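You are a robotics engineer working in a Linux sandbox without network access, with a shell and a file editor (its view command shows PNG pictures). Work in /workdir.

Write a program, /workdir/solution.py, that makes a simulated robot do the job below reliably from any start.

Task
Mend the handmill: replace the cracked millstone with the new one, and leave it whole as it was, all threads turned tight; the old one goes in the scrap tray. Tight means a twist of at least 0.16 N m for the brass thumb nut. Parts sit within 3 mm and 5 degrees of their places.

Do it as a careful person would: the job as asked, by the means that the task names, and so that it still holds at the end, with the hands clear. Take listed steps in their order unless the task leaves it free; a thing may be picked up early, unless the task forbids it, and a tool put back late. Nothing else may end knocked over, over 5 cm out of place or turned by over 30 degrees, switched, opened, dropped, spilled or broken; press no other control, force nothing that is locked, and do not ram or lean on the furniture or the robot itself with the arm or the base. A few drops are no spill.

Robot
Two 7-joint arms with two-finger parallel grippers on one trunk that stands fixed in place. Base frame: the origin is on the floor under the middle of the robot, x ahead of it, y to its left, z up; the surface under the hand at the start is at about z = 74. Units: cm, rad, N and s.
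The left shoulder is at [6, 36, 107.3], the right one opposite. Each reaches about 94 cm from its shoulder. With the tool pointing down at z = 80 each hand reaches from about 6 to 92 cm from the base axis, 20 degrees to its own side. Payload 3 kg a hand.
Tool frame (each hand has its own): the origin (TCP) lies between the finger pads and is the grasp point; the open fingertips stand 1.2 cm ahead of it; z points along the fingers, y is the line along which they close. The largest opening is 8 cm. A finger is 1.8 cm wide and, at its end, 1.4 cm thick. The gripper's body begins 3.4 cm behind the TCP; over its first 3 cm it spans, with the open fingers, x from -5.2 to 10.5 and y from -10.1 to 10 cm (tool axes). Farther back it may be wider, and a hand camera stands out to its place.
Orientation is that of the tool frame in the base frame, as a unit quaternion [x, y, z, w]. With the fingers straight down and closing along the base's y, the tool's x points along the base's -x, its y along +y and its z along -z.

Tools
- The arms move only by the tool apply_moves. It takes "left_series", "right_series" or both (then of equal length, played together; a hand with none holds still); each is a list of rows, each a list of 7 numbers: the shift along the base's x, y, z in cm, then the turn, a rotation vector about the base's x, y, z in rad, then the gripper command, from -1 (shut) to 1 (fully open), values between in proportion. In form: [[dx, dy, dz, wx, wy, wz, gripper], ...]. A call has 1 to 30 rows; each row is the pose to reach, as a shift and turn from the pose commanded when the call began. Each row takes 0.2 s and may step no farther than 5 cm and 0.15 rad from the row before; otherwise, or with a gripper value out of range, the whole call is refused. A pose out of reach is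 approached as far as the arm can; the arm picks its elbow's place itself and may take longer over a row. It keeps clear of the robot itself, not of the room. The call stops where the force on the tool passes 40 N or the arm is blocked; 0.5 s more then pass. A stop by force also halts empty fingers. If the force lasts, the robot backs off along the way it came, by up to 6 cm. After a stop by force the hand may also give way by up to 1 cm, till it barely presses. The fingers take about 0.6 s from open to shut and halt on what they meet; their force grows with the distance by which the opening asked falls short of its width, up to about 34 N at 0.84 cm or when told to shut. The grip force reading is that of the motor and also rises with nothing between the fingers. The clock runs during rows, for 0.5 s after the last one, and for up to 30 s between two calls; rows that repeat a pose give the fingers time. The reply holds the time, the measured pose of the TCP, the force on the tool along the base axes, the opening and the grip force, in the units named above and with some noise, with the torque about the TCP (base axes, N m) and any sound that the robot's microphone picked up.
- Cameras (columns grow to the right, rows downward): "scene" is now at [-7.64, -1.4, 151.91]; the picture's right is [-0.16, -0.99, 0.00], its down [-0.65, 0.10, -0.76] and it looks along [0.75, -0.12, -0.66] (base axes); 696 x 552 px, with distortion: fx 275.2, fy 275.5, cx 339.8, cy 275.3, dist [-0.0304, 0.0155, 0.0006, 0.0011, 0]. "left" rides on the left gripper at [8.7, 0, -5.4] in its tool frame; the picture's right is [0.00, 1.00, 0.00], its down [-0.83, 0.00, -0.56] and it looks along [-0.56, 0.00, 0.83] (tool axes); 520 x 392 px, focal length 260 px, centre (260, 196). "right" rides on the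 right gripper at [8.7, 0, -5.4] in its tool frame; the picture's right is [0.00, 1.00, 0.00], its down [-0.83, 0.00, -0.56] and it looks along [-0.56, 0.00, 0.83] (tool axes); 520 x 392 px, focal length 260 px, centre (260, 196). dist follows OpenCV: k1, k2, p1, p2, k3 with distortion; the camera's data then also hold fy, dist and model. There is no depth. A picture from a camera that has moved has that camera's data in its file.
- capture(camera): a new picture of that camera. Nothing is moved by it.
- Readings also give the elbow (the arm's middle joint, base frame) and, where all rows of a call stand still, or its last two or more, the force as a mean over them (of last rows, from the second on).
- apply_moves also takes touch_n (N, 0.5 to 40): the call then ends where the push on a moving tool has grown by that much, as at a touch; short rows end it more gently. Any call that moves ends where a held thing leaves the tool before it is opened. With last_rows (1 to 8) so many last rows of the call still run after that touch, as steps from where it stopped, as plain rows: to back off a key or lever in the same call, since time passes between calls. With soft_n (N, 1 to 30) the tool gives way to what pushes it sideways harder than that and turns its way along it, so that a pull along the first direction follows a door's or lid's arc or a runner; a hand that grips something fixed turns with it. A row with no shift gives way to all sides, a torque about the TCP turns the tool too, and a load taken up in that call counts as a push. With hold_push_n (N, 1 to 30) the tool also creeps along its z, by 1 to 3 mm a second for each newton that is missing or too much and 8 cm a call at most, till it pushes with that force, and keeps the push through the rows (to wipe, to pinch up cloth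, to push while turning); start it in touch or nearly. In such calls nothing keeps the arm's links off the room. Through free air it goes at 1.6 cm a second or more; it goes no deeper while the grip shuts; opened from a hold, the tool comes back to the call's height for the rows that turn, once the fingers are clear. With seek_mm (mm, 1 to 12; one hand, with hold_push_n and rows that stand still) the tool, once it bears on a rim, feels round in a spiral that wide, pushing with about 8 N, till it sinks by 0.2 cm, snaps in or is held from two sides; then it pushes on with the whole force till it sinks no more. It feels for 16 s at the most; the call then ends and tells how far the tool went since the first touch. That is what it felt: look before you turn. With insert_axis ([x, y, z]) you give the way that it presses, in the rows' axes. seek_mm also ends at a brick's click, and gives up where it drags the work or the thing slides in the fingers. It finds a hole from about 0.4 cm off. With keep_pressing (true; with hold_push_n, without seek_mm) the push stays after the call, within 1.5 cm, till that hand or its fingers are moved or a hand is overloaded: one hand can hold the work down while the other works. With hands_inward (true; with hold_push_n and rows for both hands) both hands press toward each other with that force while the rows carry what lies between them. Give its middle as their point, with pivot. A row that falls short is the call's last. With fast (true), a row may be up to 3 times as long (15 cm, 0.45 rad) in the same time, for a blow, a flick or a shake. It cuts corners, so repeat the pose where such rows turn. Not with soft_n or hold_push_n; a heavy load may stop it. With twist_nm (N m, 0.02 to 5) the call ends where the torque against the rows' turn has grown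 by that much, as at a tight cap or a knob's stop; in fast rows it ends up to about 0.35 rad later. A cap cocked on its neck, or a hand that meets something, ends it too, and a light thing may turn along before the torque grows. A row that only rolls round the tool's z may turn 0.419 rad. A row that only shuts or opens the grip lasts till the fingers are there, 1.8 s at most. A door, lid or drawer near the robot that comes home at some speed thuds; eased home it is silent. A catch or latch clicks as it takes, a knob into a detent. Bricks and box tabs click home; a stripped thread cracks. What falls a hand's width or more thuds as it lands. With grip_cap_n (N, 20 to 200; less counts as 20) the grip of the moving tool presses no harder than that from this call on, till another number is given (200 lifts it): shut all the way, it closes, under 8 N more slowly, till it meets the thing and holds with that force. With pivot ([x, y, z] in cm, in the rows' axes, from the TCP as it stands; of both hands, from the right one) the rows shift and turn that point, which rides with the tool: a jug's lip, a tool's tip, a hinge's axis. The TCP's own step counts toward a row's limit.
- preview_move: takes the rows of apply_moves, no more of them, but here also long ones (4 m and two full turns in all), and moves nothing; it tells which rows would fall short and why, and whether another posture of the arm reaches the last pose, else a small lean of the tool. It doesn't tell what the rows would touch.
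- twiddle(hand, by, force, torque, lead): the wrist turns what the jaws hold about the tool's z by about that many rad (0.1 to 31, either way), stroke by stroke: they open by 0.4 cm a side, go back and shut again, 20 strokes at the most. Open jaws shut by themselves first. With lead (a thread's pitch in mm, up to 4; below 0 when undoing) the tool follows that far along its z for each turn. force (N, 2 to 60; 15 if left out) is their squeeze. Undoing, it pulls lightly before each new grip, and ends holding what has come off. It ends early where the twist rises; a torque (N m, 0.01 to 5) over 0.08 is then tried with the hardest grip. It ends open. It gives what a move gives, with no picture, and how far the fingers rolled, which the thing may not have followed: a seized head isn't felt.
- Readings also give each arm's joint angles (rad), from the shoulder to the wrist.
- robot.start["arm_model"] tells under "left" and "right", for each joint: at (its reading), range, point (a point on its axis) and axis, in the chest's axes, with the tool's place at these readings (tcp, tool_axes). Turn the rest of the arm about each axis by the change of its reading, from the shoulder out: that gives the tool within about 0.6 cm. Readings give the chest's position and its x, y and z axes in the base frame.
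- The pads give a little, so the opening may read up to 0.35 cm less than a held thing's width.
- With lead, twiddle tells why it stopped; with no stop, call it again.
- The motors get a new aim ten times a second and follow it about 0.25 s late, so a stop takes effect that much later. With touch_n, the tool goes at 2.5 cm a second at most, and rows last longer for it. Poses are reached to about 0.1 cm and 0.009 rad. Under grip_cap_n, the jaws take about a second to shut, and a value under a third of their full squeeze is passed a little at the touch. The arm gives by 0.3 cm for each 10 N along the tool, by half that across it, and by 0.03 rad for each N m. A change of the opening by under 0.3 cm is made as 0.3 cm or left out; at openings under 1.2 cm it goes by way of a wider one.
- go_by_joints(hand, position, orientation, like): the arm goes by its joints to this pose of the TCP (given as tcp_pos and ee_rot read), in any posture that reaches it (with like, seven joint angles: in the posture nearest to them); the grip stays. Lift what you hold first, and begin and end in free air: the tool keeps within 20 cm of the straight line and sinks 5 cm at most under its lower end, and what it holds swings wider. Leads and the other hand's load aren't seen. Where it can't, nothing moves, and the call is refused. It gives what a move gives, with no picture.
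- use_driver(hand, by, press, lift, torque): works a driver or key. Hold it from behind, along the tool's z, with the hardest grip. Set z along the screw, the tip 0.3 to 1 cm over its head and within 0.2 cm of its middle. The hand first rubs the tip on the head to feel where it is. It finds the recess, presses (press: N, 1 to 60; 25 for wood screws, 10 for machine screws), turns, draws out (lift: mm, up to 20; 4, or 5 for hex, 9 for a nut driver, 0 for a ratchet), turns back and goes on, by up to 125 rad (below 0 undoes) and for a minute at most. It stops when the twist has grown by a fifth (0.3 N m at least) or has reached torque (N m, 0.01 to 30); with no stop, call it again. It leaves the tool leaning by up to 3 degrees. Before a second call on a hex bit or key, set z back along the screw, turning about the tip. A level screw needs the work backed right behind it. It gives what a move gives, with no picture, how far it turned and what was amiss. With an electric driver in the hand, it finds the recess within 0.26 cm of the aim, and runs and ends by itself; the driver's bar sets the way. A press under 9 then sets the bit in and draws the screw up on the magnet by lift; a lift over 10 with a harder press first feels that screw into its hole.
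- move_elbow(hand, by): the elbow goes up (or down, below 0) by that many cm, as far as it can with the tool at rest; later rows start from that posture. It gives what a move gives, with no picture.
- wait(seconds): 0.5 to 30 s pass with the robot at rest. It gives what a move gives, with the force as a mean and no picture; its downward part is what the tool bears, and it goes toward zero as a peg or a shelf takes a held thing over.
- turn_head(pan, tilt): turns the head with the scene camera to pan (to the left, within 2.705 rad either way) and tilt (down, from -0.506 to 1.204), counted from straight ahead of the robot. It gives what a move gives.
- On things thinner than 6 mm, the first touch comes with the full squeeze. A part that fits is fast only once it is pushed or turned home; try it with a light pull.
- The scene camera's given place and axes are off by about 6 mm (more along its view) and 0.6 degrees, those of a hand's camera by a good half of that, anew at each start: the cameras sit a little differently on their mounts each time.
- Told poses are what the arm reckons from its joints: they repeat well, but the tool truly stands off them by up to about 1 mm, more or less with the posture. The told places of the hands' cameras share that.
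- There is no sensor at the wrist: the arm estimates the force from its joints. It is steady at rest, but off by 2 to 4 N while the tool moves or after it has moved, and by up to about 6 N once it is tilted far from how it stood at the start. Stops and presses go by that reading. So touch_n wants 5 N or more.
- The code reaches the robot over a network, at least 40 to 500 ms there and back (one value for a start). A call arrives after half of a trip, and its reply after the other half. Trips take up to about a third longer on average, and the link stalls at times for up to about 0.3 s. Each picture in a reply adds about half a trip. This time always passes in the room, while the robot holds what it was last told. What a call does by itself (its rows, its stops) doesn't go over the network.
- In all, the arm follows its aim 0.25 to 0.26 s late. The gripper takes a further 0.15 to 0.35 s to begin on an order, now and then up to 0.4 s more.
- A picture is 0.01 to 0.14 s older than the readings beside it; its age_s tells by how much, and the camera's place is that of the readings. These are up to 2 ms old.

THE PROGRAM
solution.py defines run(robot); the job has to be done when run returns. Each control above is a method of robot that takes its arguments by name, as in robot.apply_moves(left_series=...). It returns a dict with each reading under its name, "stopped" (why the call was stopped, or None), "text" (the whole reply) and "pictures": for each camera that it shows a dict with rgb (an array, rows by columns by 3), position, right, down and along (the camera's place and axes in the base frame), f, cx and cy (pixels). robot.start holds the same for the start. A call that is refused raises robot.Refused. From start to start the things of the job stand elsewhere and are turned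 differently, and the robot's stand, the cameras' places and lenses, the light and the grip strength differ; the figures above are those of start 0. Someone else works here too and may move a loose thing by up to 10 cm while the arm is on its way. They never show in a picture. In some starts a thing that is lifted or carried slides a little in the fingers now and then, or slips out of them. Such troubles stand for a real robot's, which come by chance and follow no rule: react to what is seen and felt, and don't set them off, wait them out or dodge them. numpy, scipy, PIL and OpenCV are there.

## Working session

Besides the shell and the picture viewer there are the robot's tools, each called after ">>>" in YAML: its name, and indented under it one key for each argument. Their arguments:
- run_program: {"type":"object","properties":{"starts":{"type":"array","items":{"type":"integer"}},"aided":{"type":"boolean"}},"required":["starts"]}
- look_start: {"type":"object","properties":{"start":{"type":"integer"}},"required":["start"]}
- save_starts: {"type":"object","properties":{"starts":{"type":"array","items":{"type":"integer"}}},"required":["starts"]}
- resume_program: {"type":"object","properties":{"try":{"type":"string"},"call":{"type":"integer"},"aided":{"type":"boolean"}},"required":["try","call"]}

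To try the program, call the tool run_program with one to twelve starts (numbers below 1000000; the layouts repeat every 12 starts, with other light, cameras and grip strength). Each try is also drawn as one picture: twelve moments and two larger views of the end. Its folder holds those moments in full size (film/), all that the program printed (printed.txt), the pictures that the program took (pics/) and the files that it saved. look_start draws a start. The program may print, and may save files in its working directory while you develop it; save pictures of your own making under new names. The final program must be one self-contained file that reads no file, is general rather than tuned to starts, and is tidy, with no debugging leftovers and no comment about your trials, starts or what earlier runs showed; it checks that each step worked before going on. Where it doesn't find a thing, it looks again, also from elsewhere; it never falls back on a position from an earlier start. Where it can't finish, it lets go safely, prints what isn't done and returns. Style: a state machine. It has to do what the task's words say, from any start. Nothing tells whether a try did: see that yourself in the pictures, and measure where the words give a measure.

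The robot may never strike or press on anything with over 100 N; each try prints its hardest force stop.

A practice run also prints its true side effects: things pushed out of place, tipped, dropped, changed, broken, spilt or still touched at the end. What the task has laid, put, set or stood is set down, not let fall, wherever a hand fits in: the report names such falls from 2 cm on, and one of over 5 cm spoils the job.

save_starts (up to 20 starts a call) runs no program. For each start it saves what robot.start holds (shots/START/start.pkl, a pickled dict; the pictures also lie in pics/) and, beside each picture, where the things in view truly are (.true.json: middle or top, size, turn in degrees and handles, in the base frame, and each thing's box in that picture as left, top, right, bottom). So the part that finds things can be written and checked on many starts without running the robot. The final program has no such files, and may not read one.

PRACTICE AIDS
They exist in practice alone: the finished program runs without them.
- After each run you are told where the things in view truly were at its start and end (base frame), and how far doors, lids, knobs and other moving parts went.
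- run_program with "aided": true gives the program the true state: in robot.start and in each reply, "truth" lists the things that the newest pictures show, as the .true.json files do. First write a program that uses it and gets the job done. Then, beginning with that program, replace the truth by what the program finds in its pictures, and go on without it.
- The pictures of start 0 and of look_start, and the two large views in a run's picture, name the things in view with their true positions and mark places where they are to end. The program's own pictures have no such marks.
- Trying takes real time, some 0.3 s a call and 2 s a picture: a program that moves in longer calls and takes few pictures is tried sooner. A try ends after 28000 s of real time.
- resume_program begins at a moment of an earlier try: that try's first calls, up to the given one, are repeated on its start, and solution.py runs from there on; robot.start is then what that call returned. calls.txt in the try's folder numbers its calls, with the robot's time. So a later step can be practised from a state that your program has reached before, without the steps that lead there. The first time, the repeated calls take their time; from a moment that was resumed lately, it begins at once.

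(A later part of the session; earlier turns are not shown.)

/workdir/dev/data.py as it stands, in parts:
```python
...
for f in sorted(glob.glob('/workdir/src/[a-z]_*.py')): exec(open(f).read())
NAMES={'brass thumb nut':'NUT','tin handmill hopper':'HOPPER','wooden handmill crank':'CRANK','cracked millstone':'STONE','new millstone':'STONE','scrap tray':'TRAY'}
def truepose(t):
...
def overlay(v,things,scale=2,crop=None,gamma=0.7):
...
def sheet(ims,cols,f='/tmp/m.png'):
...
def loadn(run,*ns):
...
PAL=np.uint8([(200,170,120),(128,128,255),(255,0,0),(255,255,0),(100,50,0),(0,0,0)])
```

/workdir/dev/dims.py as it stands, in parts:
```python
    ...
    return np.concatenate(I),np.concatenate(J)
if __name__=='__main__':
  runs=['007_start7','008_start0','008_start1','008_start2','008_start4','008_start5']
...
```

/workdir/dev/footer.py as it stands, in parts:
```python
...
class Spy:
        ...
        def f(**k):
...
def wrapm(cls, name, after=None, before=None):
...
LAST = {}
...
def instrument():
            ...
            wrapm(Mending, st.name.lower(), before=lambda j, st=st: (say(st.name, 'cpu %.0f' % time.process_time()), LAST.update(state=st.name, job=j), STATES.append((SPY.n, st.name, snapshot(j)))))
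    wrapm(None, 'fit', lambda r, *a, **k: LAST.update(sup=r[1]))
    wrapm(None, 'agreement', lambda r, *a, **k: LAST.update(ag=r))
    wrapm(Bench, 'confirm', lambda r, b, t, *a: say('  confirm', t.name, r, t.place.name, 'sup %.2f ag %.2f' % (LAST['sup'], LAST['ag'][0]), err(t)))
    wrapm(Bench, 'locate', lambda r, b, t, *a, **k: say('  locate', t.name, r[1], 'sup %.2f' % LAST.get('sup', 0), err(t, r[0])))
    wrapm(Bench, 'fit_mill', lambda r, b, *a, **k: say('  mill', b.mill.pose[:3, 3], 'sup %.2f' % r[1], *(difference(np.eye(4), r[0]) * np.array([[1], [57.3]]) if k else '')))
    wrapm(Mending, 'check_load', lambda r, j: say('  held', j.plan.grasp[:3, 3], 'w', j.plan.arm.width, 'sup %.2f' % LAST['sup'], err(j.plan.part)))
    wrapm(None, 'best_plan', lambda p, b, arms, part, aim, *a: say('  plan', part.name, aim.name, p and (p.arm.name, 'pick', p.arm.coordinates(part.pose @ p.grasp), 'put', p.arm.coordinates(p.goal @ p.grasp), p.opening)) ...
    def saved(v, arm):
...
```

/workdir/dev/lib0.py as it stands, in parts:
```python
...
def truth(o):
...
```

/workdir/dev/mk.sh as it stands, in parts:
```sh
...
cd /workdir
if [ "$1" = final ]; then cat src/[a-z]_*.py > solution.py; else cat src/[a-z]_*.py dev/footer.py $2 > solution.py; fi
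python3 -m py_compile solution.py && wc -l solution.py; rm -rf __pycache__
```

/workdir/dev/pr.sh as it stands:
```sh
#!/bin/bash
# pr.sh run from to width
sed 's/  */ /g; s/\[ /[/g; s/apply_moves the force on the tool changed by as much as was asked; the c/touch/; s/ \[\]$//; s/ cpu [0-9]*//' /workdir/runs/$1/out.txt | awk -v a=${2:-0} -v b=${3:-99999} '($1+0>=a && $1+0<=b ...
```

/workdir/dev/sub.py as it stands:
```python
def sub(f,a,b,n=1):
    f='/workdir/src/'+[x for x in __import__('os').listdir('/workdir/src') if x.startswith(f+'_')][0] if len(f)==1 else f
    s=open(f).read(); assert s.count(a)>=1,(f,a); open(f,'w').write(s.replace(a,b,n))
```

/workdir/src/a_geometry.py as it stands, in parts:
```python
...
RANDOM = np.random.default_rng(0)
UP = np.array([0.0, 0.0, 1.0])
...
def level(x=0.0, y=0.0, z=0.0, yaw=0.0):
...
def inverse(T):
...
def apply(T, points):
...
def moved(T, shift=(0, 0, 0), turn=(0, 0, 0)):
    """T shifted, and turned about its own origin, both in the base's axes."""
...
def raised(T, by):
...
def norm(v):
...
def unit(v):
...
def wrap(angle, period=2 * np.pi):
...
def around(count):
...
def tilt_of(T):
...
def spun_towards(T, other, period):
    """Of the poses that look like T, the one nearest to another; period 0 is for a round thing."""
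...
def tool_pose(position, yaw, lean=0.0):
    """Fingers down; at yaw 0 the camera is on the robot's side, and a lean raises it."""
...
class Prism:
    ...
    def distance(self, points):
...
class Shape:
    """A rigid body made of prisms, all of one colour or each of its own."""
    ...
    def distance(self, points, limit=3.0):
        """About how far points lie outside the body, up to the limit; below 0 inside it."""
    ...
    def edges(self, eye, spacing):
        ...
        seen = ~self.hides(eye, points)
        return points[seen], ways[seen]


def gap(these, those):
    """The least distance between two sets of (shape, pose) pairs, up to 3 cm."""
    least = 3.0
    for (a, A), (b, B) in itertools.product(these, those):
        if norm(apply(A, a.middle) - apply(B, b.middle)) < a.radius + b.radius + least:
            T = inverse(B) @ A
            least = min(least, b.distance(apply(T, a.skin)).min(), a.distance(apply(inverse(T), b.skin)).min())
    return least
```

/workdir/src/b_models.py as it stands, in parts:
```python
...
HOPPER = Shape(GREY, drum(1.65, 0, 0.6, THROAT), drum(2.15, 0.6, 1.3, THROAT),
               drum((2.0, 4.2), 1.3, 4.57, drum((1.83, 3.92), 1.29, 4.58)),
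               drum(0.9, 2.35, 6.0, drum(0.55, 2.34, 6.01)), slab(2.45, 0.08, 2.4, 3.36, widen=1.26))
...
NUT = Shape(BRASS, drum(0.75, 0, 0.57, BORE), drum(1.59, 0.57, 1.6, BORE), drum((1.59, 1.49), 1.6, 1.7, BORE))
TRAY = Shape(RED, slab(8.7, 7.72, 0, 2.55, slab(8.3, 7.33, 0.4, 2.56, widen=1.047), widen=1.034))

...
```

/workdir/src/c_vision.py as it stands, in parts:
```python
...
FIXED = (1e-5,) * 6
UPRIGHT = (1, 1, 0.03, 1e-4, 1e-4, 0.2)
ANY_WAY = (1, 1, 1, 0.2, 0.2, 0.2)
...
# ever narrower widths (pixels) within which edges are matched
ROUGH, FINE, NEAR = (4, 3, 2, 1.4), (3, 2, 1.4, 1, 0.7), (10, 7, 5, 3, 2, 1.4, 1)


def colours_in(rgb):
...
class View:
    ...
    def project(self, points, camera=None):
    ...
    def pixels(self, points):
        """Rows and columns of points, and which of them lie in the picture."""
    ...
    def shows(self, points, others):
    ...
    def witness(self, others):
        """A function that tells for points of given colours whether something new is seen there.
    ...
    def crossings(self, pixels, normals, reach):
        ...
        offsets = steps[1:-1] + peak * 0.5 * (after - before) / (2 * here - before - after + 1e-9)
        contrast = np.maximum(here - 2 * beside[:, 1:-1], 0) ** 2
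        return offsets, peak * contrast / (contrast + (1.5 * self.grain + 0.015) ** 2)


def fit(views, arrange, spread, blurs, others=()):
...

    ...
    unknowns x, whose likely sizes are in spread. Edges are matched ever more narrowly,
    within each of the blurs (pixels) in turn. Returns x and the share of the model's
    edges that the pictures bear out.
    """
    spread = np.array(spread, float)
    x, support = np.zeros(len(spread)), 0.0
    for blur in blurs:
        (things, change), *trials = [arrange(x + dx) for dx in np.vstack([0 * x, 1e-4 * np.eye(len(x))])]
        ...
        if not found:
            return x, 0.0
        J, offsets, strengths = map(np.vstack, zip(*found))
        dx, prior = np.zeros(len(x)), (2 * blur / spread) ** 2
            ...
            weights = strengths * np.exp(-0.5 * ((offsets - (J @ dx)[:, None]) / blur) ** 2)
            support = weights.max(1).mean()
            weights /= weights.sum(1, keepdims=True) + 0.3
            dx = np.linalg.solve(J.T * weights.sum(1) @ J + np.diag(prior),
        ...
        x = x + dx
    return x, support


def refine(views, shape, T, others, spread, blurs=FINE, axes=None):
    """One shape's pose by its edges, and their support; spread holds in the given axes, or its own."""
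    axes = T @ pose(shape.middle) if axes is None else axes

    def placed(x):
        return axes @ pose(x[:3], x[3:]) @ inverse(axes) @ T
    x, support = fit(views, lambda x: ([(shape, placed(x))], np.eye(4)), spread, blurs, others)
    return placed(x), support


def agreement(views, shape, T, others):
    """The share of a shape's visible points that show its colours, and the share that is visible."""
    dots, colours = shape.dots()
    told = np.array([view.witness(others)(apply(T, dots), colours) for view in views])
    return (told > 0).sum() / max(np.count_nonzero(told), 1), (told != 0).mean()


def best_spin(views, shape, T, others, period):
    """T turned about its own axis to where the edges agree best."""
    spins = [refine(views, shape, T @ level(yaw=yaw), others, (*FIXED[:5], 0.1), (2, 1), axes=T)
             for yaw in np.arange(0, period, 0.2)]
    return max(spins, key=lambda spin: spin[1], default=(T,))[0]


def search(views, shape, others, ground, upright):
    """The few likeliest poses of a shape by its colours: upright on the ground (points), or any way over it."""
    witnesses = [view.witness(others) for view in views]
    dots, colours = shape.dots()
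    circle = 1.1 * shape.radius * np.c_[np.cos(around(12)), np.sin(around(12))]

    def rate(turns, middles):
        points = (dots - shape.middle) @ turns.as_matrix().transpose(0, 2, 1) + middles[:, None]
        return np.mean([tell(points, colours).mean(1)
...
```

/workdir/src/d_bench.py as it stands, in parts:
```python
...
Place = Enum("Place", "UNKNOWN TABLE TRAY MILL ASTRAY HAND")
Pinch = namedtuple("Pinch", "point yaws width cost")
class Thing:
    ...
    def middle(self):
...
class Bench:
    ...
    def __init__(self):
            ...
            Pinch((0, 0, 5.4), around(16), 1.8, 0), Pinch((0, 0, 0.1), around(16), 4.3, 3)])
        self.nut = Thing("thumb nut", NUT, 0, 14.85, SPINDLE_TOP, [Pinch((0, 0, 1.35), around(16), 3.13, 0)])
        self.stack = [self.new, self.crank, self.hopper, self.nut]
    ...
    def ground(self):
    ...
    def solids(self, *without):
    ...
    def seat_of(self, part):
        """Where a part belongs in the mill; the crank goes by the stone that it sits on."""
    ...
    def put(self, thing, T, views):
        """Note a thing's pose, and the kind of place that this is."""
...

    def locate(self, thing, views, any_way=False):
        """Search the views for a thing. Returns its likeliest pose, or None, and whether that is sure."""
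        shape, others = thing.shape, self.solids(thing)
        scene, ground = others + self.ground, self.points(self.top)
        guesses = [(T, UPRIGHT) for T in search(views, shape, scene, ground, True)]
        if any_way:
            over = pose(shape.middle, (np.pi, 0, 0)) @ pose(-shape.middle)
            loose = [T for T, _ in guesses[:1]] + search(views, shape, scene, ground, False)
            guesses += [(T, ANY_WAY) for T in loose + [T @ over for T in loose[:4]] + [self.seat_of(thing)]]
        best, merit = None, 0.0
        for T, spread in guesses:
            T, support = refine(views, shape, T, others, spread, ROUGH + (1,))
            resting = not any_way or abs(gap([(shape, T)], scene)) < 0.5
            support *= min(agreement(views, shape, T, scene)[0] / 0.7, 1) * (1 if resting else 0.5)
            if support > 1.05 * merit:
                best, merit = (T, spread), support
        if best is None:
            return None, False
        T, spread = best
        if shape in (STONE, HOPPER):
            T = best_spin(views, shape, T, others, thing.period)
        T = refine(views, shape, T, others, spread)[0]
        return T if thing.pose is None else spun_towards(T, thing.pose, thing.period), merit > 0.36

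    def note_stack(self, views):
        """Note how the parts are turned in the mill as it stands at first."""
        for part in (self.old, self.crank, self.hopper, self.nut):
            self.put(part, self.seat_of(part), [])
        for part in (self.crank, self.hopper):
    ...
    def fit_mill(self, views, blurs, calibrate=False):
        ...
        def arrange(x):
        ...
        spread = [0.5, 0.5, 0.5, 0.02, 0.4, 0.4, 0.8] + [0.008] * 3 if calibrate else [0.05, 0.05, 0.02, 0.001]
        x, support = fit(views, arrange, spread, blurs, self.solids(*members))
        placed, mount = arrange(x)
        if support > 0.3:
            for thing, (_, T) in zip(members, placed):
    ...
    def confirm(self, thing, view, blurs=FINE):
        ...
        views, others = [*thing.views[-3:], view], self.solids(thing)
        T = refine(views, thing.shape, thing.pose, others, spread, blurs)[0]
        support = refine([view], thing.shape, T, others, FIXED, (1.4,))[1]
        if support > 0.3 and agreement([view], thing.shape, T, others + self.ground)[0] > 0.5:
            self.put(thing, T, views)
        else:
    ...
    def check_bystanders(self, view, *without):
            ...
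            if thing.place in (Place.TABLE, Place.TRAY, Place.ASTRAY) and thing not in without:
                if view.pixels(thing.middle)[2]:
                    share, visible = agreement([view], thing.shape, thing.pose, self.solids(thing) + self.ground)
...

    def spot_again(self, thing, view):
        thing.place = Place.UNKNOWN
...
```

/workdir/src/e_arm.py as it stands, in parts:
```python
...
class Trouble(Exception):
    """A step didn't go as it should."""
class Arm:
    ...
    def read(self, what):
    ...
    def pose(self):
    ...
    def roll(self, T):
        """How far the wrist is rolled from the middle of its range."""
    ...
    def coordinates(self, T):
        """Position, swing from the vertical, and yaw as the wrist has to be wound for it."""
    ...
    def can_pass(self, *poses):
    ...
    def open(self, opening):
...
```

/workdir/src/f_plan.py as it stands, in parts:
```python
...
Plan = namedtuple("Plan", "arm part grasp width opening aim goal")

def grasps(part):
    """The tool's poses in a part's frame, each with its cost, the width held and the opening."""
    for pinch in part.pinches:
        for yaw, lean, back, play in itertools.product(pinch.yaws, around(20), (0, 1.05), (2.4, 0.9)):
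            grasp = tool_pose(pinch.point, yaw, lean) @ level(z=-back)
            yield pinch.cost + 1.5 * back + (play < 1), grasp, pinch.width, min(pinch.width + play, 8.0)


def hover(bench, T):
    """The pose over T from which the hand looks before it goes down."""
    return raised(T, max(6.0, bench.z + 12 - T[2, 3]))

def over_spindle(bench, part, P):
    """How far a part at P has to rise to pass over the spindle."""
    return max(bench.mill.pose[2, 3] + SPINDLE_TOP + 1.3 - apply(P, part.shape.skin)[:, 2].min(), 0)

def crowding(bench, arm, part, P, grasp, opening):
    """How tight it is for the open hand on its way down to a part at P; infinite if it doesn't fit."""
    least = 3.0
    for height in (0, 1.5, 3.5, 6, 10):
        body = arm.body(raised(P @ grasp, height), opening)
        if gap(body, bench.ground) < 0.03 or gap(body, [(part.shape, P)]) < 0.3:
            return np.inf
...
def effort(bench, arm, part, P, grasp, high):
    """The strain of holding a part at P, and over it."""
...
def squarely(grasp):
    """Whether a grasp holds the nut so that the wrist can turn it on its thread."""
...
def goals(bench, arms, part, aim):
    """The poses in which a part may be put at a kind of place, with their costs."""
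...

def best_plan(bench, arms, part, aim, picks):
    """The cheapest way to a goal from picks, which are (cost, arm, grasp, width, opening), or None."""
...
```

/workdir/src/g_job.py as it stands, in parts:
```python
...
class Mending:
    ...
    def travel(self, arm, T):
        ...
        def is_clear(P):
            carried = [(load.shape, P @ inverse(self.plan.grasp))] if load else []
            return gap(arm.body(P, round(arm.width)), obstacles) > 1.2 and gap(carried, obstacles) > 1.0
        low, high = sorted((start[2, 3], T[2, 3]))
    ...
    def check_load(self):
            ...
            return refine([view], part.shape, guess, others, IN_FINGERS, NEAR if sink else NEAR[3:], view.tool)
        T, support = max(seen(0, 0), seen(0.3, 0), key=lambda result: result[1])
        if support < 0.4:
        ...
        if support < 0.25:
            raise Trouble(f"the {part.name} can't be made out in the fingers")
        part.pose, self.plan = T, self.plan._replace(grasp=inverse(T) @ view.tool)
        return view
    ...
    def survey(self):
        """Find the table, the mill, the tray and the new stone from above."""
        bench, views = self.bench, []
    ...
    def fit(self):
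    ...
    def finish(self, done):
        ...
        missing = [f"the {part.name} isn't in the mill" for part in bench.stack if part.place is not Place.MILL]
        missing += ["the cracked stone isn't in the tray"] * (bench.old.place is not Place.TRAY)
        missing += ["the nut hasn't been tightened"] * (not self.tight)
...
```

```bash
cd /workdir && cat > /tmp/t.py <<'EOF'
exec(open('/workdir/dev/data.py').read())
vs=loadn('011_start3',27,42)[1]+loadn('011_start10',124)[1]+loadn('011_start2',127)[1]
ims=[v.rgb for v in vs]+[PAL[v.colours] for v in vs]
sheet([cv2.resize(i,None,fx=.75,fy=.75,interpolation=cv2.INTER_AREA) for i in ims],4)
EOF
python3 /tmp/t.py; dev/pr.sh 011_start0 108 122 170; grep -h "locate mill" runs/011*/out.txt | cut -c1-60
```

```text
0 0 SURVEY
109 250 LIFT
111 255 held [8.1 0.04 6.25] w 2.0 sup 0.67 [72.92 -7.76 95.05] yaw -90.4 tilt 0.5 | err(0) [-0.08 0.14 -0.05] yaw -0.4 tt 0
111 255 CARRY
114 266 SET_DOWN
115 266 held [7.99 -0. 6.21] w 2.0 sup 0.68 [65.95 14.03 81.27] yaw 179.8 tilt 0.4 | err(0) [-0.05 0.03 -0.03] yaw -0.2 tt 0
116 269 stop apply_moves stopped in row 6 (right hand): the force on the tool changed [61. 13.96 81.52] F [-1.3, 0.5, 2.8]
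116 269 !! Trouble("the right hand didn't get through: stopped in row 6 (right hand): the force on the tool changed by as much as was asked; the commanded pose now lies o
116 269 RECOVER
118 271 plan crank TABLE ('right', 'pick', array([60.92, 13.99, 83.04, -0. , -0. , 0. , 1.57]), 'put', array([60.96, 14.01, 80.2 , -0. , 0. , 0. , 1.57]), 4.4)
118 271 CARRY
120 274 SET_DOWN
121 274 held [7.99 0.21 7.57] w 1.85 sup 0.69 [65.94 13.98 79.89] yaw 177.3 tilt 0.4 | err(0) [0.04 0.08 -0.01] yaw 0.3 tt 1
4 2   locate mill True sup 0.47 [73.02 -5.21 81.99] yaw 0.0 
4 3   locate mill True sup 0.36 [72.86 10.19 82.02] yaw 0.2 
4 3   locate mill True sup 0.31 [73.08  0.5  81.94] yaw 90.4
4 3   locate mill True sup 0.33 [72.31  5.51 82.  ] yaw 0.0 
4 3   locate mill True sup 0.30 [73.08  0.57 82.04] yaw 90.1
4 3   locate mill True sup 0.35 [73.47 -0.47 81.9 ] yaw 90.3
4 2   locate mill True sup 0.44 [72.91 -0.06 82.16] yaw 89.9
4 3   locate mill True sup 0.40 [72.81 -9.49 81.86] yaw 90.1
4 3   locate mill True sup 0.42 [72.95  9.55 81.99] yaw -0.3
4 2   locate mill True sup 0.39 [78.13  4.61 81.99] yaw 90.2
4 2   locate mill True sup 0.46 [72.78  0.18 82.03] yaw 90.0
4 2   locate mill True sup 0.39 [73.38 -0.24 81.8 ] yaw 89.7
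```

View /tmp/m.png

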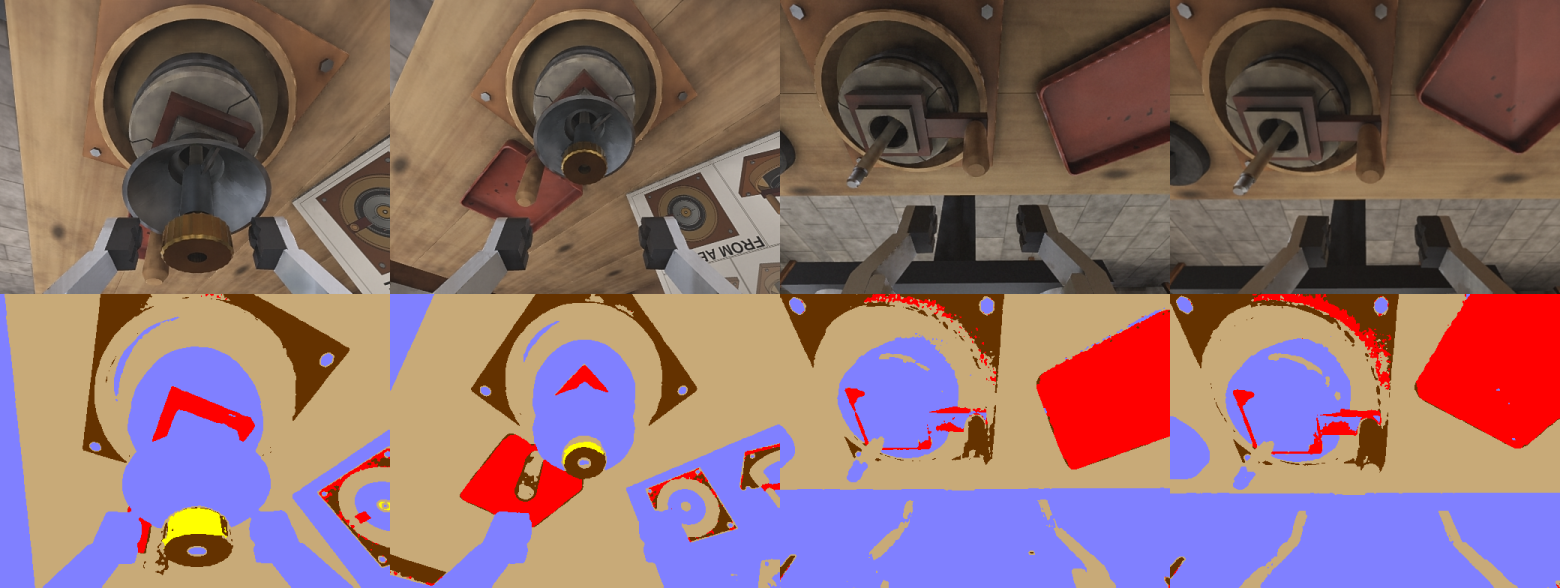

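```bash
cd /workdir && cp -r src /tmp/src_v1 && python3 - <<'EOF'
exec(open('dev/sub.py').read())
sub('f',"gap(body, [(part.shape, P)]) < 0.3","gap(body, [(part.shape, P)]) < 0.2")
sub('a',"""        return points[seen], ways[seen]

""","""        return points[seen], ways[seen]

    @functools.cached_property
    def aspects(self):
        \"\"\"Directions all round the body, and for each the ends of 64 short bits of the edges seen from there.\"\"\"
        directions, bits = unit(RANDOM.normal(size=(300, 3))), []
        for direction in directions:
            points, ways = self.edges(self.middle + (25 + self.radius) * direction, self.radius / 10)
            some = np.linspace(0, len(points) - 1, 64).astype(int)
            bits.append(np.vstack([points[some], points[some] + 0.01 * ways[some]]))
        return directions, np.array(bits)

""")
sub('c',"""        contrast = np.maximum(here - 2 * beside[:, 1:-1], 0) ** 2
        return offsets, peak * contrast / (contrast + (1.5 * self.grain + 0.015) ** 2)
""","""        return offsets, peak * self.strength(here, beside[:, 1:-1])

    def strength(self, across, beside):
        contrast = np.maximum(across - 2 * beside, 0) ** 2
        return contrast / (contrast + (1.5 * self.grain + 0.015) ** 2)

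    @functools.cached_property
    def relief(self):
        \"\"\"For each of the REACHES and of eight directions: how much such an edge stands out near each pixel.\"\"\"
        slopes = [norm(self.slopes[1] * np.cos(a) - self.slopes[0] * np.sin(a)) for a in around(8) / 2]
        edges = ndimage.gaussian_filter(self.strength(np.array(slopes), np.roll(slopes, 4, 0)), (0, 1, 1))
        near = np.array([ndimage.gaussian_filter(ndimage.maximum_filter(edges, (1, r, r)), (0, r / 3, r / 3))
                         for r in REACHES], np.float32)
        return near - near.mean(1, keepdims=True)

    def edge_match(self, shape, turns, middles, stage):
        \"\"\"How well the edges agree with many poses of a shape, within one of the REACHES.\"\"\"
        directions, bits = shape.aspects
        aspect = (turns.apply(self.camera[:3, 3] - middles, inverse=True) @ directions.T).argmax(1)
        starts, ends = np.split((bits[aspect] - shape.middle) @ turns.inv().as_matrix() + middles[:, None], 2, 1)
        run = self.project(ends) - self.project(starts)
        row, column, inside = self.pixels(starts)
        way = np.round(np.arctan2(run[..., 1], run[..., 0]) * 8 / np.pi).astype(int) % 8
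        return (inside * self.relief[stage, way, row, column]).mean(1)
""")
sub('c',"""ROUGH, FINE, NEAR = (4, 3, 2, 1.4), (3, 2, 1.4, 1, 0.7), (10, 7, 5, 3, 2, 1.4, 1)
""","""ROUGH, FINE, NEAR = (4, 3, 2, 1.4), (3, 2, 1.4, 1, 0.7), (10, 7, 5, 3, 2, 1.4, 1)
REACHES = (11, 7, 3)
""")
s=open('src/c_vision.py').read()
i=s.index('def search(')
s=s[:i]+'''WC = 0.3
def search(views, shape, others, ground, upright):
    """The few likeliest poses of a shape: upright on the ground (points), or any way over it.

    Poses are strewn where the shape's colour shows, and the best of them are bettered by random steps.
    """
    witnesses = [view.witness(others) for view in views]
    dots, colours = shape.dots(60)

    def rate(turns, middles, stage):
        points = (dots - shape.middle) @ turns.inv().as_matrix() + middles[:, None]
        return np.mean([WC * tell(points, colours).mean(1) + view.edge_match(shape, turns, middles, stage)
                        for view, tell in zip(views, witnesses)], 0)

    grid = np.vstack([ground + height * UP for height in ([1.2] if upright else np.arange(0.8, 19))])
    votes = sum(tell(grid, shape.colours[0]) for tell in witnesses)
    anchors = RANDOM.choice(grid[votes >= max(votes.max() - 1.0, min(votes.max(), 0.9))], 8000)
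    turns = Rotation.from_quat(RANDOM.normal(size=(8000, 4)) * ((0, 0, 1, 1) if upright else 1))
    middles = anchors + turns.apply(shape.middle - RANDOM.choice(dots[colours == shape.colours[0]], 8000))
    if upright:
        middles[:, 2] = ground[0, 2] + shape.middle[2]
    order = np.argsort(-rate(turns, middles, 0))
    cells = np.c_[middles[order] // shape.radius, order % (4 if upright else 40)]
    best = order[np.sort(np.unique(cells, axis=0, return_index=True)[1])[:40 if upright else 120]]
    for i, size in enumerate(np.geomspace(0.3, 0.03, 9)):
        best = np.repeat(best, 25)
        steps = RANDOM.normal(0, size, (len(best), 6)) * ((1, 1, 0, 0, 0, 1) if upright else 1)
        steps[::25] = 0
        turns = Rotation.from_rotvec(steps[:, 3:]) * turns[best]
        middles = middles[best] + (0.8 + 0.25 * shape.radius) * steps[:, :3]
        scores = rate(turns, middles, i // 3)
        best = scores.reshape(-1, 25).argmax(1) + np.arange(0, len(scores), 25)
    found = []
    for i in sorted(best, key=lambda i: -scores[i]):
        T = pose(middles[i], turns[i].as_rotvec()) @ pose(-shape.middle)
        differs = all(shape.distance(apply(inverse(F) @ T, dots)).max() > 0.18 * shape.radius for F in found)
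        if differs and scores[i] > 0.6 * scores.max():
            found.append(T); DBG.append(scores[i])
    return found[:3 if upright else 6]
DBG=[]

'''
open('src/c_vision.py','w').write(s)
EOF
cat > dev/t12.py <<'EOF'
exec(open('/workdir/dev/data.py').read())
import re
TN = {'thumb nut': 'brass thumb nut', 'hopper': 'tin handmill hopper', 'crank': 'wooden handmill crank', 'cracked stone': 'cracked millstone', 'new stone': 'new millstone', 'scrap tray': 'scrap tray'}
def cases(runs):
    for run in runs:
        ns=sorted(int(f.split('/')[-1].split('_')[0]) for f in glob.glob(f'/workdir/runs/{run}/*_find.pkl'))
        for l in open(f'/workdir/runs/{run}/out.txt'):
            m=re.match(r'(\d+) \d+ +locate (.*?) (True|False)',l)
            if m and int(m[1]) in ns:
                i=ns.index(int(m[1])); b,vs=loadn(run,*ns[i-2:i+1]); th=[t for t in b.things if t.name==m[2]][0]
                tr=[v.truth[TN[th.name]] for v in vs if TN[th.name] in v.truth]
                if tr and norm(np.subtract(tr[0]['centre'],tr[-1]['centre']))<0.3: yield run,int(m[1]),b,vs,th,tr[-1]
if __name__=='__main__':
  for run,n,b,vs,th,tr in cases(sys.argv[1:]):
    nv=sum(v.pixels(np.array(tr['centre']))[2] for v in vs)
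    if nv<2: continue
    others=b.solids(th); scene=others+b.ground; t=time.time(); DBG.clear(); out=[]
    for T,sc in zip(search(vs,th.shape,scene,b.points(b.top),False),DBG):
        T2,s=refine(vs,th.shape,T,others,ANY_WAY,ROUGH+(1,))
        out.append('%.2f>%.2f d%.1f t%.0f'%(sc,s,norm(apply(T2,th.shape.middle)-tr['centre']),np.degrees(tilt_of(T2))-tr['tilt']))
    print(run,n,th.name,nv,' | '.join(out[:4]),'%.0fs'%(time.time()-t))
EOF
python3 dev/t12.py 010_start0 010_start7
```

```text
010_start0 171 hopper 2 0.40>0.50 d0.2 t1 | 0.40>0.51 d0.2 t1 | 0.30>0.50 d0.2 t1 | 0.27>0.31 d26.4 t38 5s
010_start0 178 hopper 3 0.43>0.44 d0.2 t1 | 0.39>0.45 d0.2 t1 | 0.32>0.44 d0.2 t1 | 0.32>0.19 d0.4 t43 4s
010_start0 398 hopper 3 0.41>0.42 d0.2 t0 | 0.40>0.43 d0.1 t0 | 0.38>0.41 d0.2 t0 | 0.36>0.42 d0.1 t0 4s
010_start0 448 hopper 3 0.59>0.51 d0.2 t1 | 0.48>0.52 d0.2 t1 | 0.45>0.48 d0.2 t1 | 0.40>0.21 d1.4 t78 4s
010_start0 465 hopper 3 0.63>0.56 d0.2 t1 | 0.55>0.55 d0.2 t1 | 0.50>0.51 d0.2 t1 | 0.45>0.55 d0.2 t1 4s
010_start0 473 hopper 3 0.41>0.54 d0.2 t0 | 0.36>0.53 d0.2 t1 | 0.36>0.54 d0.2 t0 | 0.34>0.53 d0.2 t0 4s
010_start0 481 hopper 3 0.57>0.53 d0.2 t1 | 0.47>0.48 d0.2 t1 | 0.40>0.21 d1.0 t101 | 0.39>0.20 d0.7 t-25 3s
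010_start0 497 hopper 2 0.42>0.71 d0.2 t0 | 0.40>0.69 d0.2 t-0 | 0.38>0.70 d0.2 t-0 | 0.37>0.71 d0.2 t0 4s
010_start0 504 hopper 3 0.59>0.48 d0.2 t1 | 0.58>0.52 d0.2 t1 | 0.57>0.50 d0.2 t1 | 0.41>0.22 d1.3 t92 4s
010_start0 570 hopper 3 0.44>0.61 d0.0 t-0 | 0.35>0.60 d0.0 t-0 | 0.33>0.61 d0.0 t-0 | 0.27>0.19 d1.2 t86 3s
010_start7 99 thumb nut 3 0.49>0.50 d0.2 t-3 | 0.48>0.50 d0.3 t-7 | 0.47>0.51 d0.9 t-53 | 0.46>0.51 d0.3 t-8 3s
010_start7 313 hopper 3 0.47>0.61 d0.2 t-0 | 0.32>0.68 d0.2 t-0 | 0.30>0.66 d0.2 t-0 | 0.29>0.16 d2.0 t16 4s
010_start7 338 hopper 3 0.54>0.72 d0.2 t-0 | 0.33>0.37 d0.4 t-4 3s
010_start7 366 hopper 3 0.52>0.67 d0.2 t-0 3s
010_start7 402 hopper 3 0.48>0.63 d0.2 t-1 | 0.42>0.56 d0.2 t-1 | 0.35>0.62 d0.2 t-1 3s
```

```bash
cd /workdir && cat > /tmp/t.py <<'EOF'
exec(open('/workdir/dev/data.py').read())
ims=[];ims2=[]
for n in (203,378,381,430):
    b,(v,)=loadn('010_start0',n)
    sh,T=truepose(v.truth['tin handmill hopper'])
    T=refine([v],sh,T,[],(1,1,.03,1e-4,1e-4,.01))[0]
    c=v.project(apply(T,sh.middle)); r=1.0*sh.radius*v.f/norm(v.camera[:3,3]-apply(T,sh.middle))*0.8
    box=(c[0]-r,c[1]-r,c[0]+r,c[1]+r)
    ims.append(cv2.resize(overlay(v,[],3,box,0.6),(380,380),interpolation=cv2.INTER_AREA)); ims2.append(cv2.resize(overlay(v,[(sh,T)],3,box,0.6),(380,380),interpolation=cv2.INTER_AREA))
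sheet(ims+ims2,4)
EOF
python3 /tmp/t.py
```

```text
(no output)
```

View /tmp/m.png

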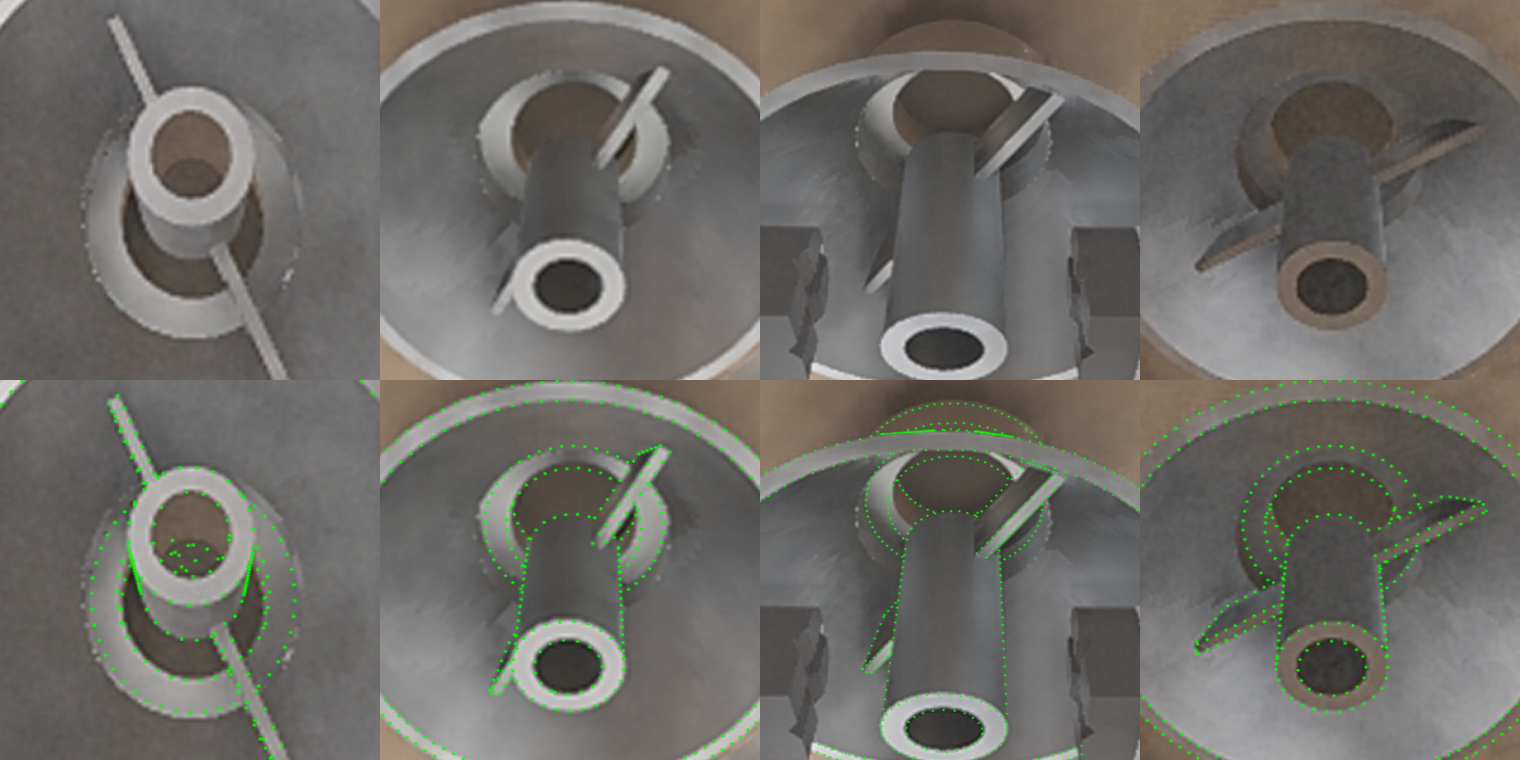

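```bash
cd /workdir && python3 - <<'EOF'
exec(open('dev/sub.py').read())
def between(f,a,b,new):
    f='/workdir/src/'+[x for x in __import__('os').listdir('/workdir/src') if x.startswith(f+'_')][0]
    s=open(f).read(); i=s.index(a); j=s.index(b,i) if b else len(s); open(f,'w').write(s[:i]+new+s[j:])
open('dev/sub.py','a').write('''def between(f,a,b,new):
    f='/workdir/src/'+[x for x in __import__('os').listdir('/workdir/src') if x.startswith(f+'_')][0]
    s=open(f).read(); i=s.index(a); j=s.index(b,i) if b else len(s); open(f,'w').write(s[:i]+new+s[j:])
''')
# ---- vision
sub('c',"WC = 0.3\n",""); sub('c',"WC *","0.3 *"); sub('c',"; DBG.append(scores[i])",""); sub('c',"DBG=[]\n","\n")
sub('c',"REACHES = (11, 7, 3)\n","""REACHES = (11, 7, 3)

Match = namedtuple("Match", "pose support evidence")
""")
sub('c',"""    within each of the blurs (pixels) in turn. Returns x and the share of the model's
    edges that the pictures bear out.
""","""    within each of the blurs (pixels) in turn. Returns x, and for each point of the model's
    edges how well the pictures bear it out (0 to 1).
""")
sub('c',"    x, support = np.zeros(len(spread)), 0.0\n","    x, borne_out = np.zeros(len(spread)), np.zeros(1)\n")
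sub('c',"            return x, 0.0\n","            return x, np.zeros(1)\n")
sub('c',"            support = weights.max(1).mean()\n","            borne_out = weights.max(1)\n")
sub('c',"    return x, support\n","    return x, borne_out\n")
between('c','def refine(','def search(','''def refine(views, shape, T, others, spread, blurs=FINE, axes=None):
    """One shape's pose by its edges; spread holds in the given axes, or its own.

    support is the share of its edges that are seen; evidence also counts how many these are.
    """
    axes = T @ pose(shape.middle) if axes is None else axes

    def placed(x):
        return axes @ pose(x[:3], x[3:]) @ inverse(axes) @ T
    x, borne_out = fit(views, lambda x: ([(shape, placed(x))], np.eye(4)), spread, blurs, others)
    return Match(placed(x), borne_out.mean(), (borne_out - 0.25).sum())


def likeliest(matches):
    return max(matches, key=lambda match: match.evidence)


def best_spin(views, shape, T, others, period):
    """T turned about its own axis to where the edges agree best."""
    return likeliest(refine(views, shape, T @ level(yaw=yaw), others, (*FIXED[:5], 0.1), (2, 1), axes=T)
                     for yaw in wrap(np.arange(0, period, 0.17), period)).pose


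def presence(views, shape, T, others):
    """How well edges and colours speak for a shape at T; from 1 on, it is taken to be there."""
    dots, colours = shape.dots()
    told = np.array([view.witness(others)(apply(T, dots), colours) for view in views])
    share = (told > 0).sum() / max(np.count_nonzero(told), 1)
    return 2.1 * refine(views, shape, T, others, FIXED, (1.4,)).support + 0.35 * share


''')
between('d','    def locate(','    def note_stack(','''    def locate(self, thing, views, any_way=False):
        """Search the views for a thing. Returns its likeliest pose, or None, and whether that is sure."""
        shape, others = thing.shape, self.solids(thing)
        scene, ground = others + self.ground, self.points(self.top)
        guesses = [(T, UPRIGHT) for T in search(views, shape, scene, ground, True)]
        if any_way:
            guesses += [(T, ANY_WAY) for T in [self.seat_of(thing), *search(views, shape, scene, ground, False)]]
        matches = []
        for T, spread in guesses:
            match = refine(views, shape, T, others, spread, ROUGH)
            resting = not any_way or abs(gap([(shape, match.pose)], scene)) < 0.5
            matches.append(match if resting else match._replace(evidence=match.evidence / 2))
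        if not matches:
            return None, False
        T = self.tell_apart(thing, likeliest(matches).pose, views, any_way)
        if thing.pose is not None:
            T = spun_towards(T, thing.pose, thing.period)
        return T, presence(views, shape, T, scene) > 1

    def tell_apart(self, thing, T, views, any_way):
        """Choose among poses that look almost alike: the hopper's turns, and the nut's two ways up."""
        if thing is self.hopper:
            return best_spin(views, HOPPER, T, self.solids(thing), thing.period)
        if thing is self.nut and any_way:
            return likeliest(refine(views, NUT, P, self.solids(thing), ANY_WAY) for P in (T, T @ NUT_OVER)).pose
        return T

''')
sub('c',"ROUGH, FINE, NEAR = (4, 3, 2, 1.4),","ROUGH, FINE, NEAR = (4, 3, 2, 1.4, 1),")
sub('b',"TRAY = Shape(","NUT_OVER = pose((0, 0, 2.2), (np.pi, 0, 0))\nTRAY = Shape(")
sub('d',"""        x, support = fit(views, arrange, spread, blurs, self.solids(*members))
        placed, mount = arrange(x)
""","""        x, borne_out = fit(views, arrange, spread, blurs, self.solids(*members))
        (placed, mount), support = arrange(x), borne_out.mean()
""")
between('d','        T = refine(views, thing.shape, thing.pose, others, spread, blurs)[0]','            self.put(thing, T, views)','''        T = refine(views, thing.shape, thing.pose, others, spread, blurs).pose
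        T = self.tell_apart(thing, T, views, thing.place is Place.ASTRAY)
        if presence([view], thing.shape, T, others + self.ground) > 1:
''')
between('d','                if view.pixels(thing.middle)[2]:','    def spot_again','''                others = self.solids(thing) + self.ground
                in_view = view.shows(apply(thing.pose, thing.shape.skin) + 0.2 * UP, others + view.fingers)
                if in_view.mean() > 0.7 and presence([view], thing.shape, thing.pose, others) < 0.6:
                    self.spot_again(thing, view)

''')
sub('d','''[Pinch((0, 0, 1.35), around(16), 3.13, 0)])''','''[
            Pinch((0, 0, 1.35), around(16), 3.13, 0), Pinch((0, 0, 0.85), around(16), 3.13, 1)])''')
between('g','        T, support = max(seen(0, 0)','            raise Trouble(f"the {part.name} can\'t be made','''        match = likeliest([seen(0, 0), seen(0.3, 0)])
        if match.support < 0.45:
            slides = itertools.product((-0.3, 0.1, 0.6, 1.1, 1.6), (-0.25, 0, 0.25))
            match = likeliest([match, *itertools.starmap(seen, slides)])
        if match.support < 0.25:
''')
sub('g',"        part.pose, self.plan = T, self.plan._replace(grasp=inverse(T) @ view.tool)","        part.pose, self.plan = match.pose, self.plan._replace(grasp=inverse(match.pose) @ view.tool)")
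# ---- planning
between('f','def grasps(','def hover(','''def grasps(part):
    """The tool's poses in a part's frame, each with its cost, the width held and the opening."""
    asides = (0, -0.55, 0.55) if part.place is Place.ASTRAY else (0,)
    for pinch, aside, back, play in itertools.product(part.pinches, asides, (0, 0.55, 1.05), (2.4, 0.9)):
        cost = pinch.cost + 2 * abs(aside) + 1.5 * back ** 2 + (play < 1)
        for yaw, lean in itertools.product(pinch.yaws, around(20)):
            grasp = tool_pose(pinch.point, yaw, lean) @ pose((aside, 0, -back))
            yield cost, grasp, pinch.width, min(pinch.width + play, 8.0)


''')
sub('f',"SPINDLE_TOP + 1.3","SPINDLE_TOP + 2.2")
sub('g',"gap(carried, obstacles) > 1.0","gap(carried, obstacles) > 1.9")
sub('f',"for height in (0, 1.5, 3.5, 6, 10):","for height in (0, 0.8, 1.6, 2.4, 3.2, 4.2, 5.4, 7, 10):")
between('f','def best_plan(',None,'''def tipped(goal, part, grasp):
    """Where the hand can't lean so far that a part stands at its goal: poses short of that, with their costs."""
    ahead = (goal @ grasp)[:3, 2]
    for limit in (1.25, 0.95, 0.7, 0.48):
        short = np.pi - tilt_of(goal @ grasp) - limit
        if short > 0:
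            P = moved(goal @ pose(part.shape.middle), turn=short * unit(np.cross(UP, ahead))) @ pose(-part.shape.middle)
            yield 3 + 10 * short, raised(P, goal[2, 3] - apply(P, part.shape.skin)[:, 2].min())


def best_plan(bench, arms, part, aim, picks):
    """The cheapest way to a goal from picks, which are (cost, arm, grasp, width, opening), or None."""
    held, high = part.place is Place.HAND, Place.MILL in (aim, part.place)
    ends = goals(bench, arms, part, aim)
    picks = [(cost + (0 if held else effort(bench, arm, part, part.pose, grasp, high)), arm, grasp, *rest)
             for cost, arm, grasp, *rest in picks if squarely(grasp) or not (part is bench.nut and high)]
    best, least = None, np.inf
    for cost, arm, grasp, width, opening in cheapest_first(picks):
        if cost + min(extra for extra, _ in ends) >= least:
            break
        options = ends
        if aim is Place.TABLE and tilt_of(part.pose) > 0.5:
            options = ends + [(extra + more, P) for extra, goal in ends for more, P in tipped(goal, part, grasp)]
        roll = arm.roll(part.pose @ grasp)
        options = cheapest_first(
            (cost + extra + effort(bench, arm, part, goal, grasp, high) + 0.15 * abs(arm.roll(goal @ grasp) - roll), goal)
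            for extra, goal in options if cost + extra < least)
        if not options or options[0][0] >= least:
            continue
        tightness = 0 if held else crowding(bench, arm, part, part.pose, grasp, opening)
        for total, goal in options:
            if total + tightness >= least:
                break
            total += tightness + crowding(bench, arm, part, goal, grasp, opening)
            if total < least:
                if arm.can_pass(part.pose @ grasp, goal @ grasp):
                    best, least = Plan(arm, part, grasp, width, opening, aim, goal), total - 0.4
                elif not arm.can_pass(part.pose @ grasp):
                    break
    return best


''')
sub('f','''def grasps(part):''','''def cheapest_first(options):
    """Those options that are possible at all, by the cost with which each begins."""
    return sorted((option for option in options if np.isfinite(option[0])), key=lambda option: option[0])


def grasps(part):''')
s=open('dev/footer.py').read()
s=s.replace("LAST.update(sup=r[1]))","LAST.update(sup=r[1].mean()))").replace("wrapm(None, 'agreement', lambda r, *a, **k: LAST.update(ag=r))","wrapm(None, 'presence', lambda r, *a, **k: LAST.update(ag=[r]))").replace("'sup %.2f' % LAST.get('sup', 0)","'sup %.2f ag %.2f' % (LAST.get('sup', 0), LAST.get('ag', [0])[0])")
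s=s.replace("(p.arm.name, 'pick', p.arm.coordinates(part.pose @ p.grasp), 'put', p.arm.coordinates(p.goal @ p.grasp), p.opening)","'%s pick %s put %s g %s op %.1f tip %.0f cpu_ %.0f' % (p.arm.name, p.arm.coordinates(part.pose @ p.grasp)[[0,1,2,3,4,6]], p.arm.coordinates(p.goal @ p.grasp)[[0,1,2,3,4,6]], p.grasp[:3,3], p.opening, np.degrees(tilt_of(p.goal)), time.process_time())")
open('dev/footer.py','w').write(s)
EOF
cat dev/t11.py; ls shots | tr '\n' ' '
```

```text
from data import *
class FakeRobot:
    start=pickle.load(open('../shots/0/start.pkl','rb'))
    def preview_move(s,**k): assert len(list(k.values())[0])<=30; return {'text':''}
ims=[]
for r in RUNS[:int(sys.argv[1])]:
    job=Mending(FakeRobot()); b=job.bench
    vs=list(dataset([r],('survey',)))[:2]
    for v in vs: v.camera=v.told
    t0=time.time(); b.map_table(vs)
    for th in (b.mill,b.tray,b.new):
        if th is b.new: b.note_stack(vs); b.map_clutter(vs)
        T,sure=b.locate(th,vs); b.put(th,standing(T,b.z),[]); print(r,th.name,sure,T[:3,3],'%.0f'%np.degrees(yaw_of(T)))
    print([round(np.degrees(p.first_yaw)) for p in b.parts],'%.1fs'%(time.time()-t0))
    ims+=[overlay(v,b.solids()+b.ground,1) for v in vs]
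    if len(sys.argv)>2: continue
    for h in('left','right'):
        cs=[v for v in dataset([r],('cal',)) if v.hand==h]; ref=inverse(cs[0].told)@cs[0].camera; t0=time.time()
        for v in cs: v.camera=v.told
        ch,su=b.fit_mill(cs,(8,6,4,*FINE),calibrate=True)
        for v in cs: v.camera=v.told@ch
        b.note_stack(cs)
        d=difference(ref,ch); print('  ',h,b.mill.pose[:3,3],'%.2f'%su,d[0],d[1]*57,np.degrees([p.first_yaw for p in b.parts]),'%.1fs'%(time.time()-t0))
    for i in range(8):
        t0=time.time(); st=job.decide(); p=job.plan
        if not p:
            print(job.problem,b.new.place,b.old.place,list(job.jobs())); break
        print('     ',p.part.name,p.aim.name,p.arm.name,p.arm.coordinates(p.part.pose@p.grasp),p.arm.coordinates(p.goal@p.grasp),'%.1f'%p.opening,'%.1fs'%(time.time()-t0)); b.put(p.part,p.goal,[])
sheet(ims,4)
0 1 10 11 2 3 4 5 6 7 8 9 
```

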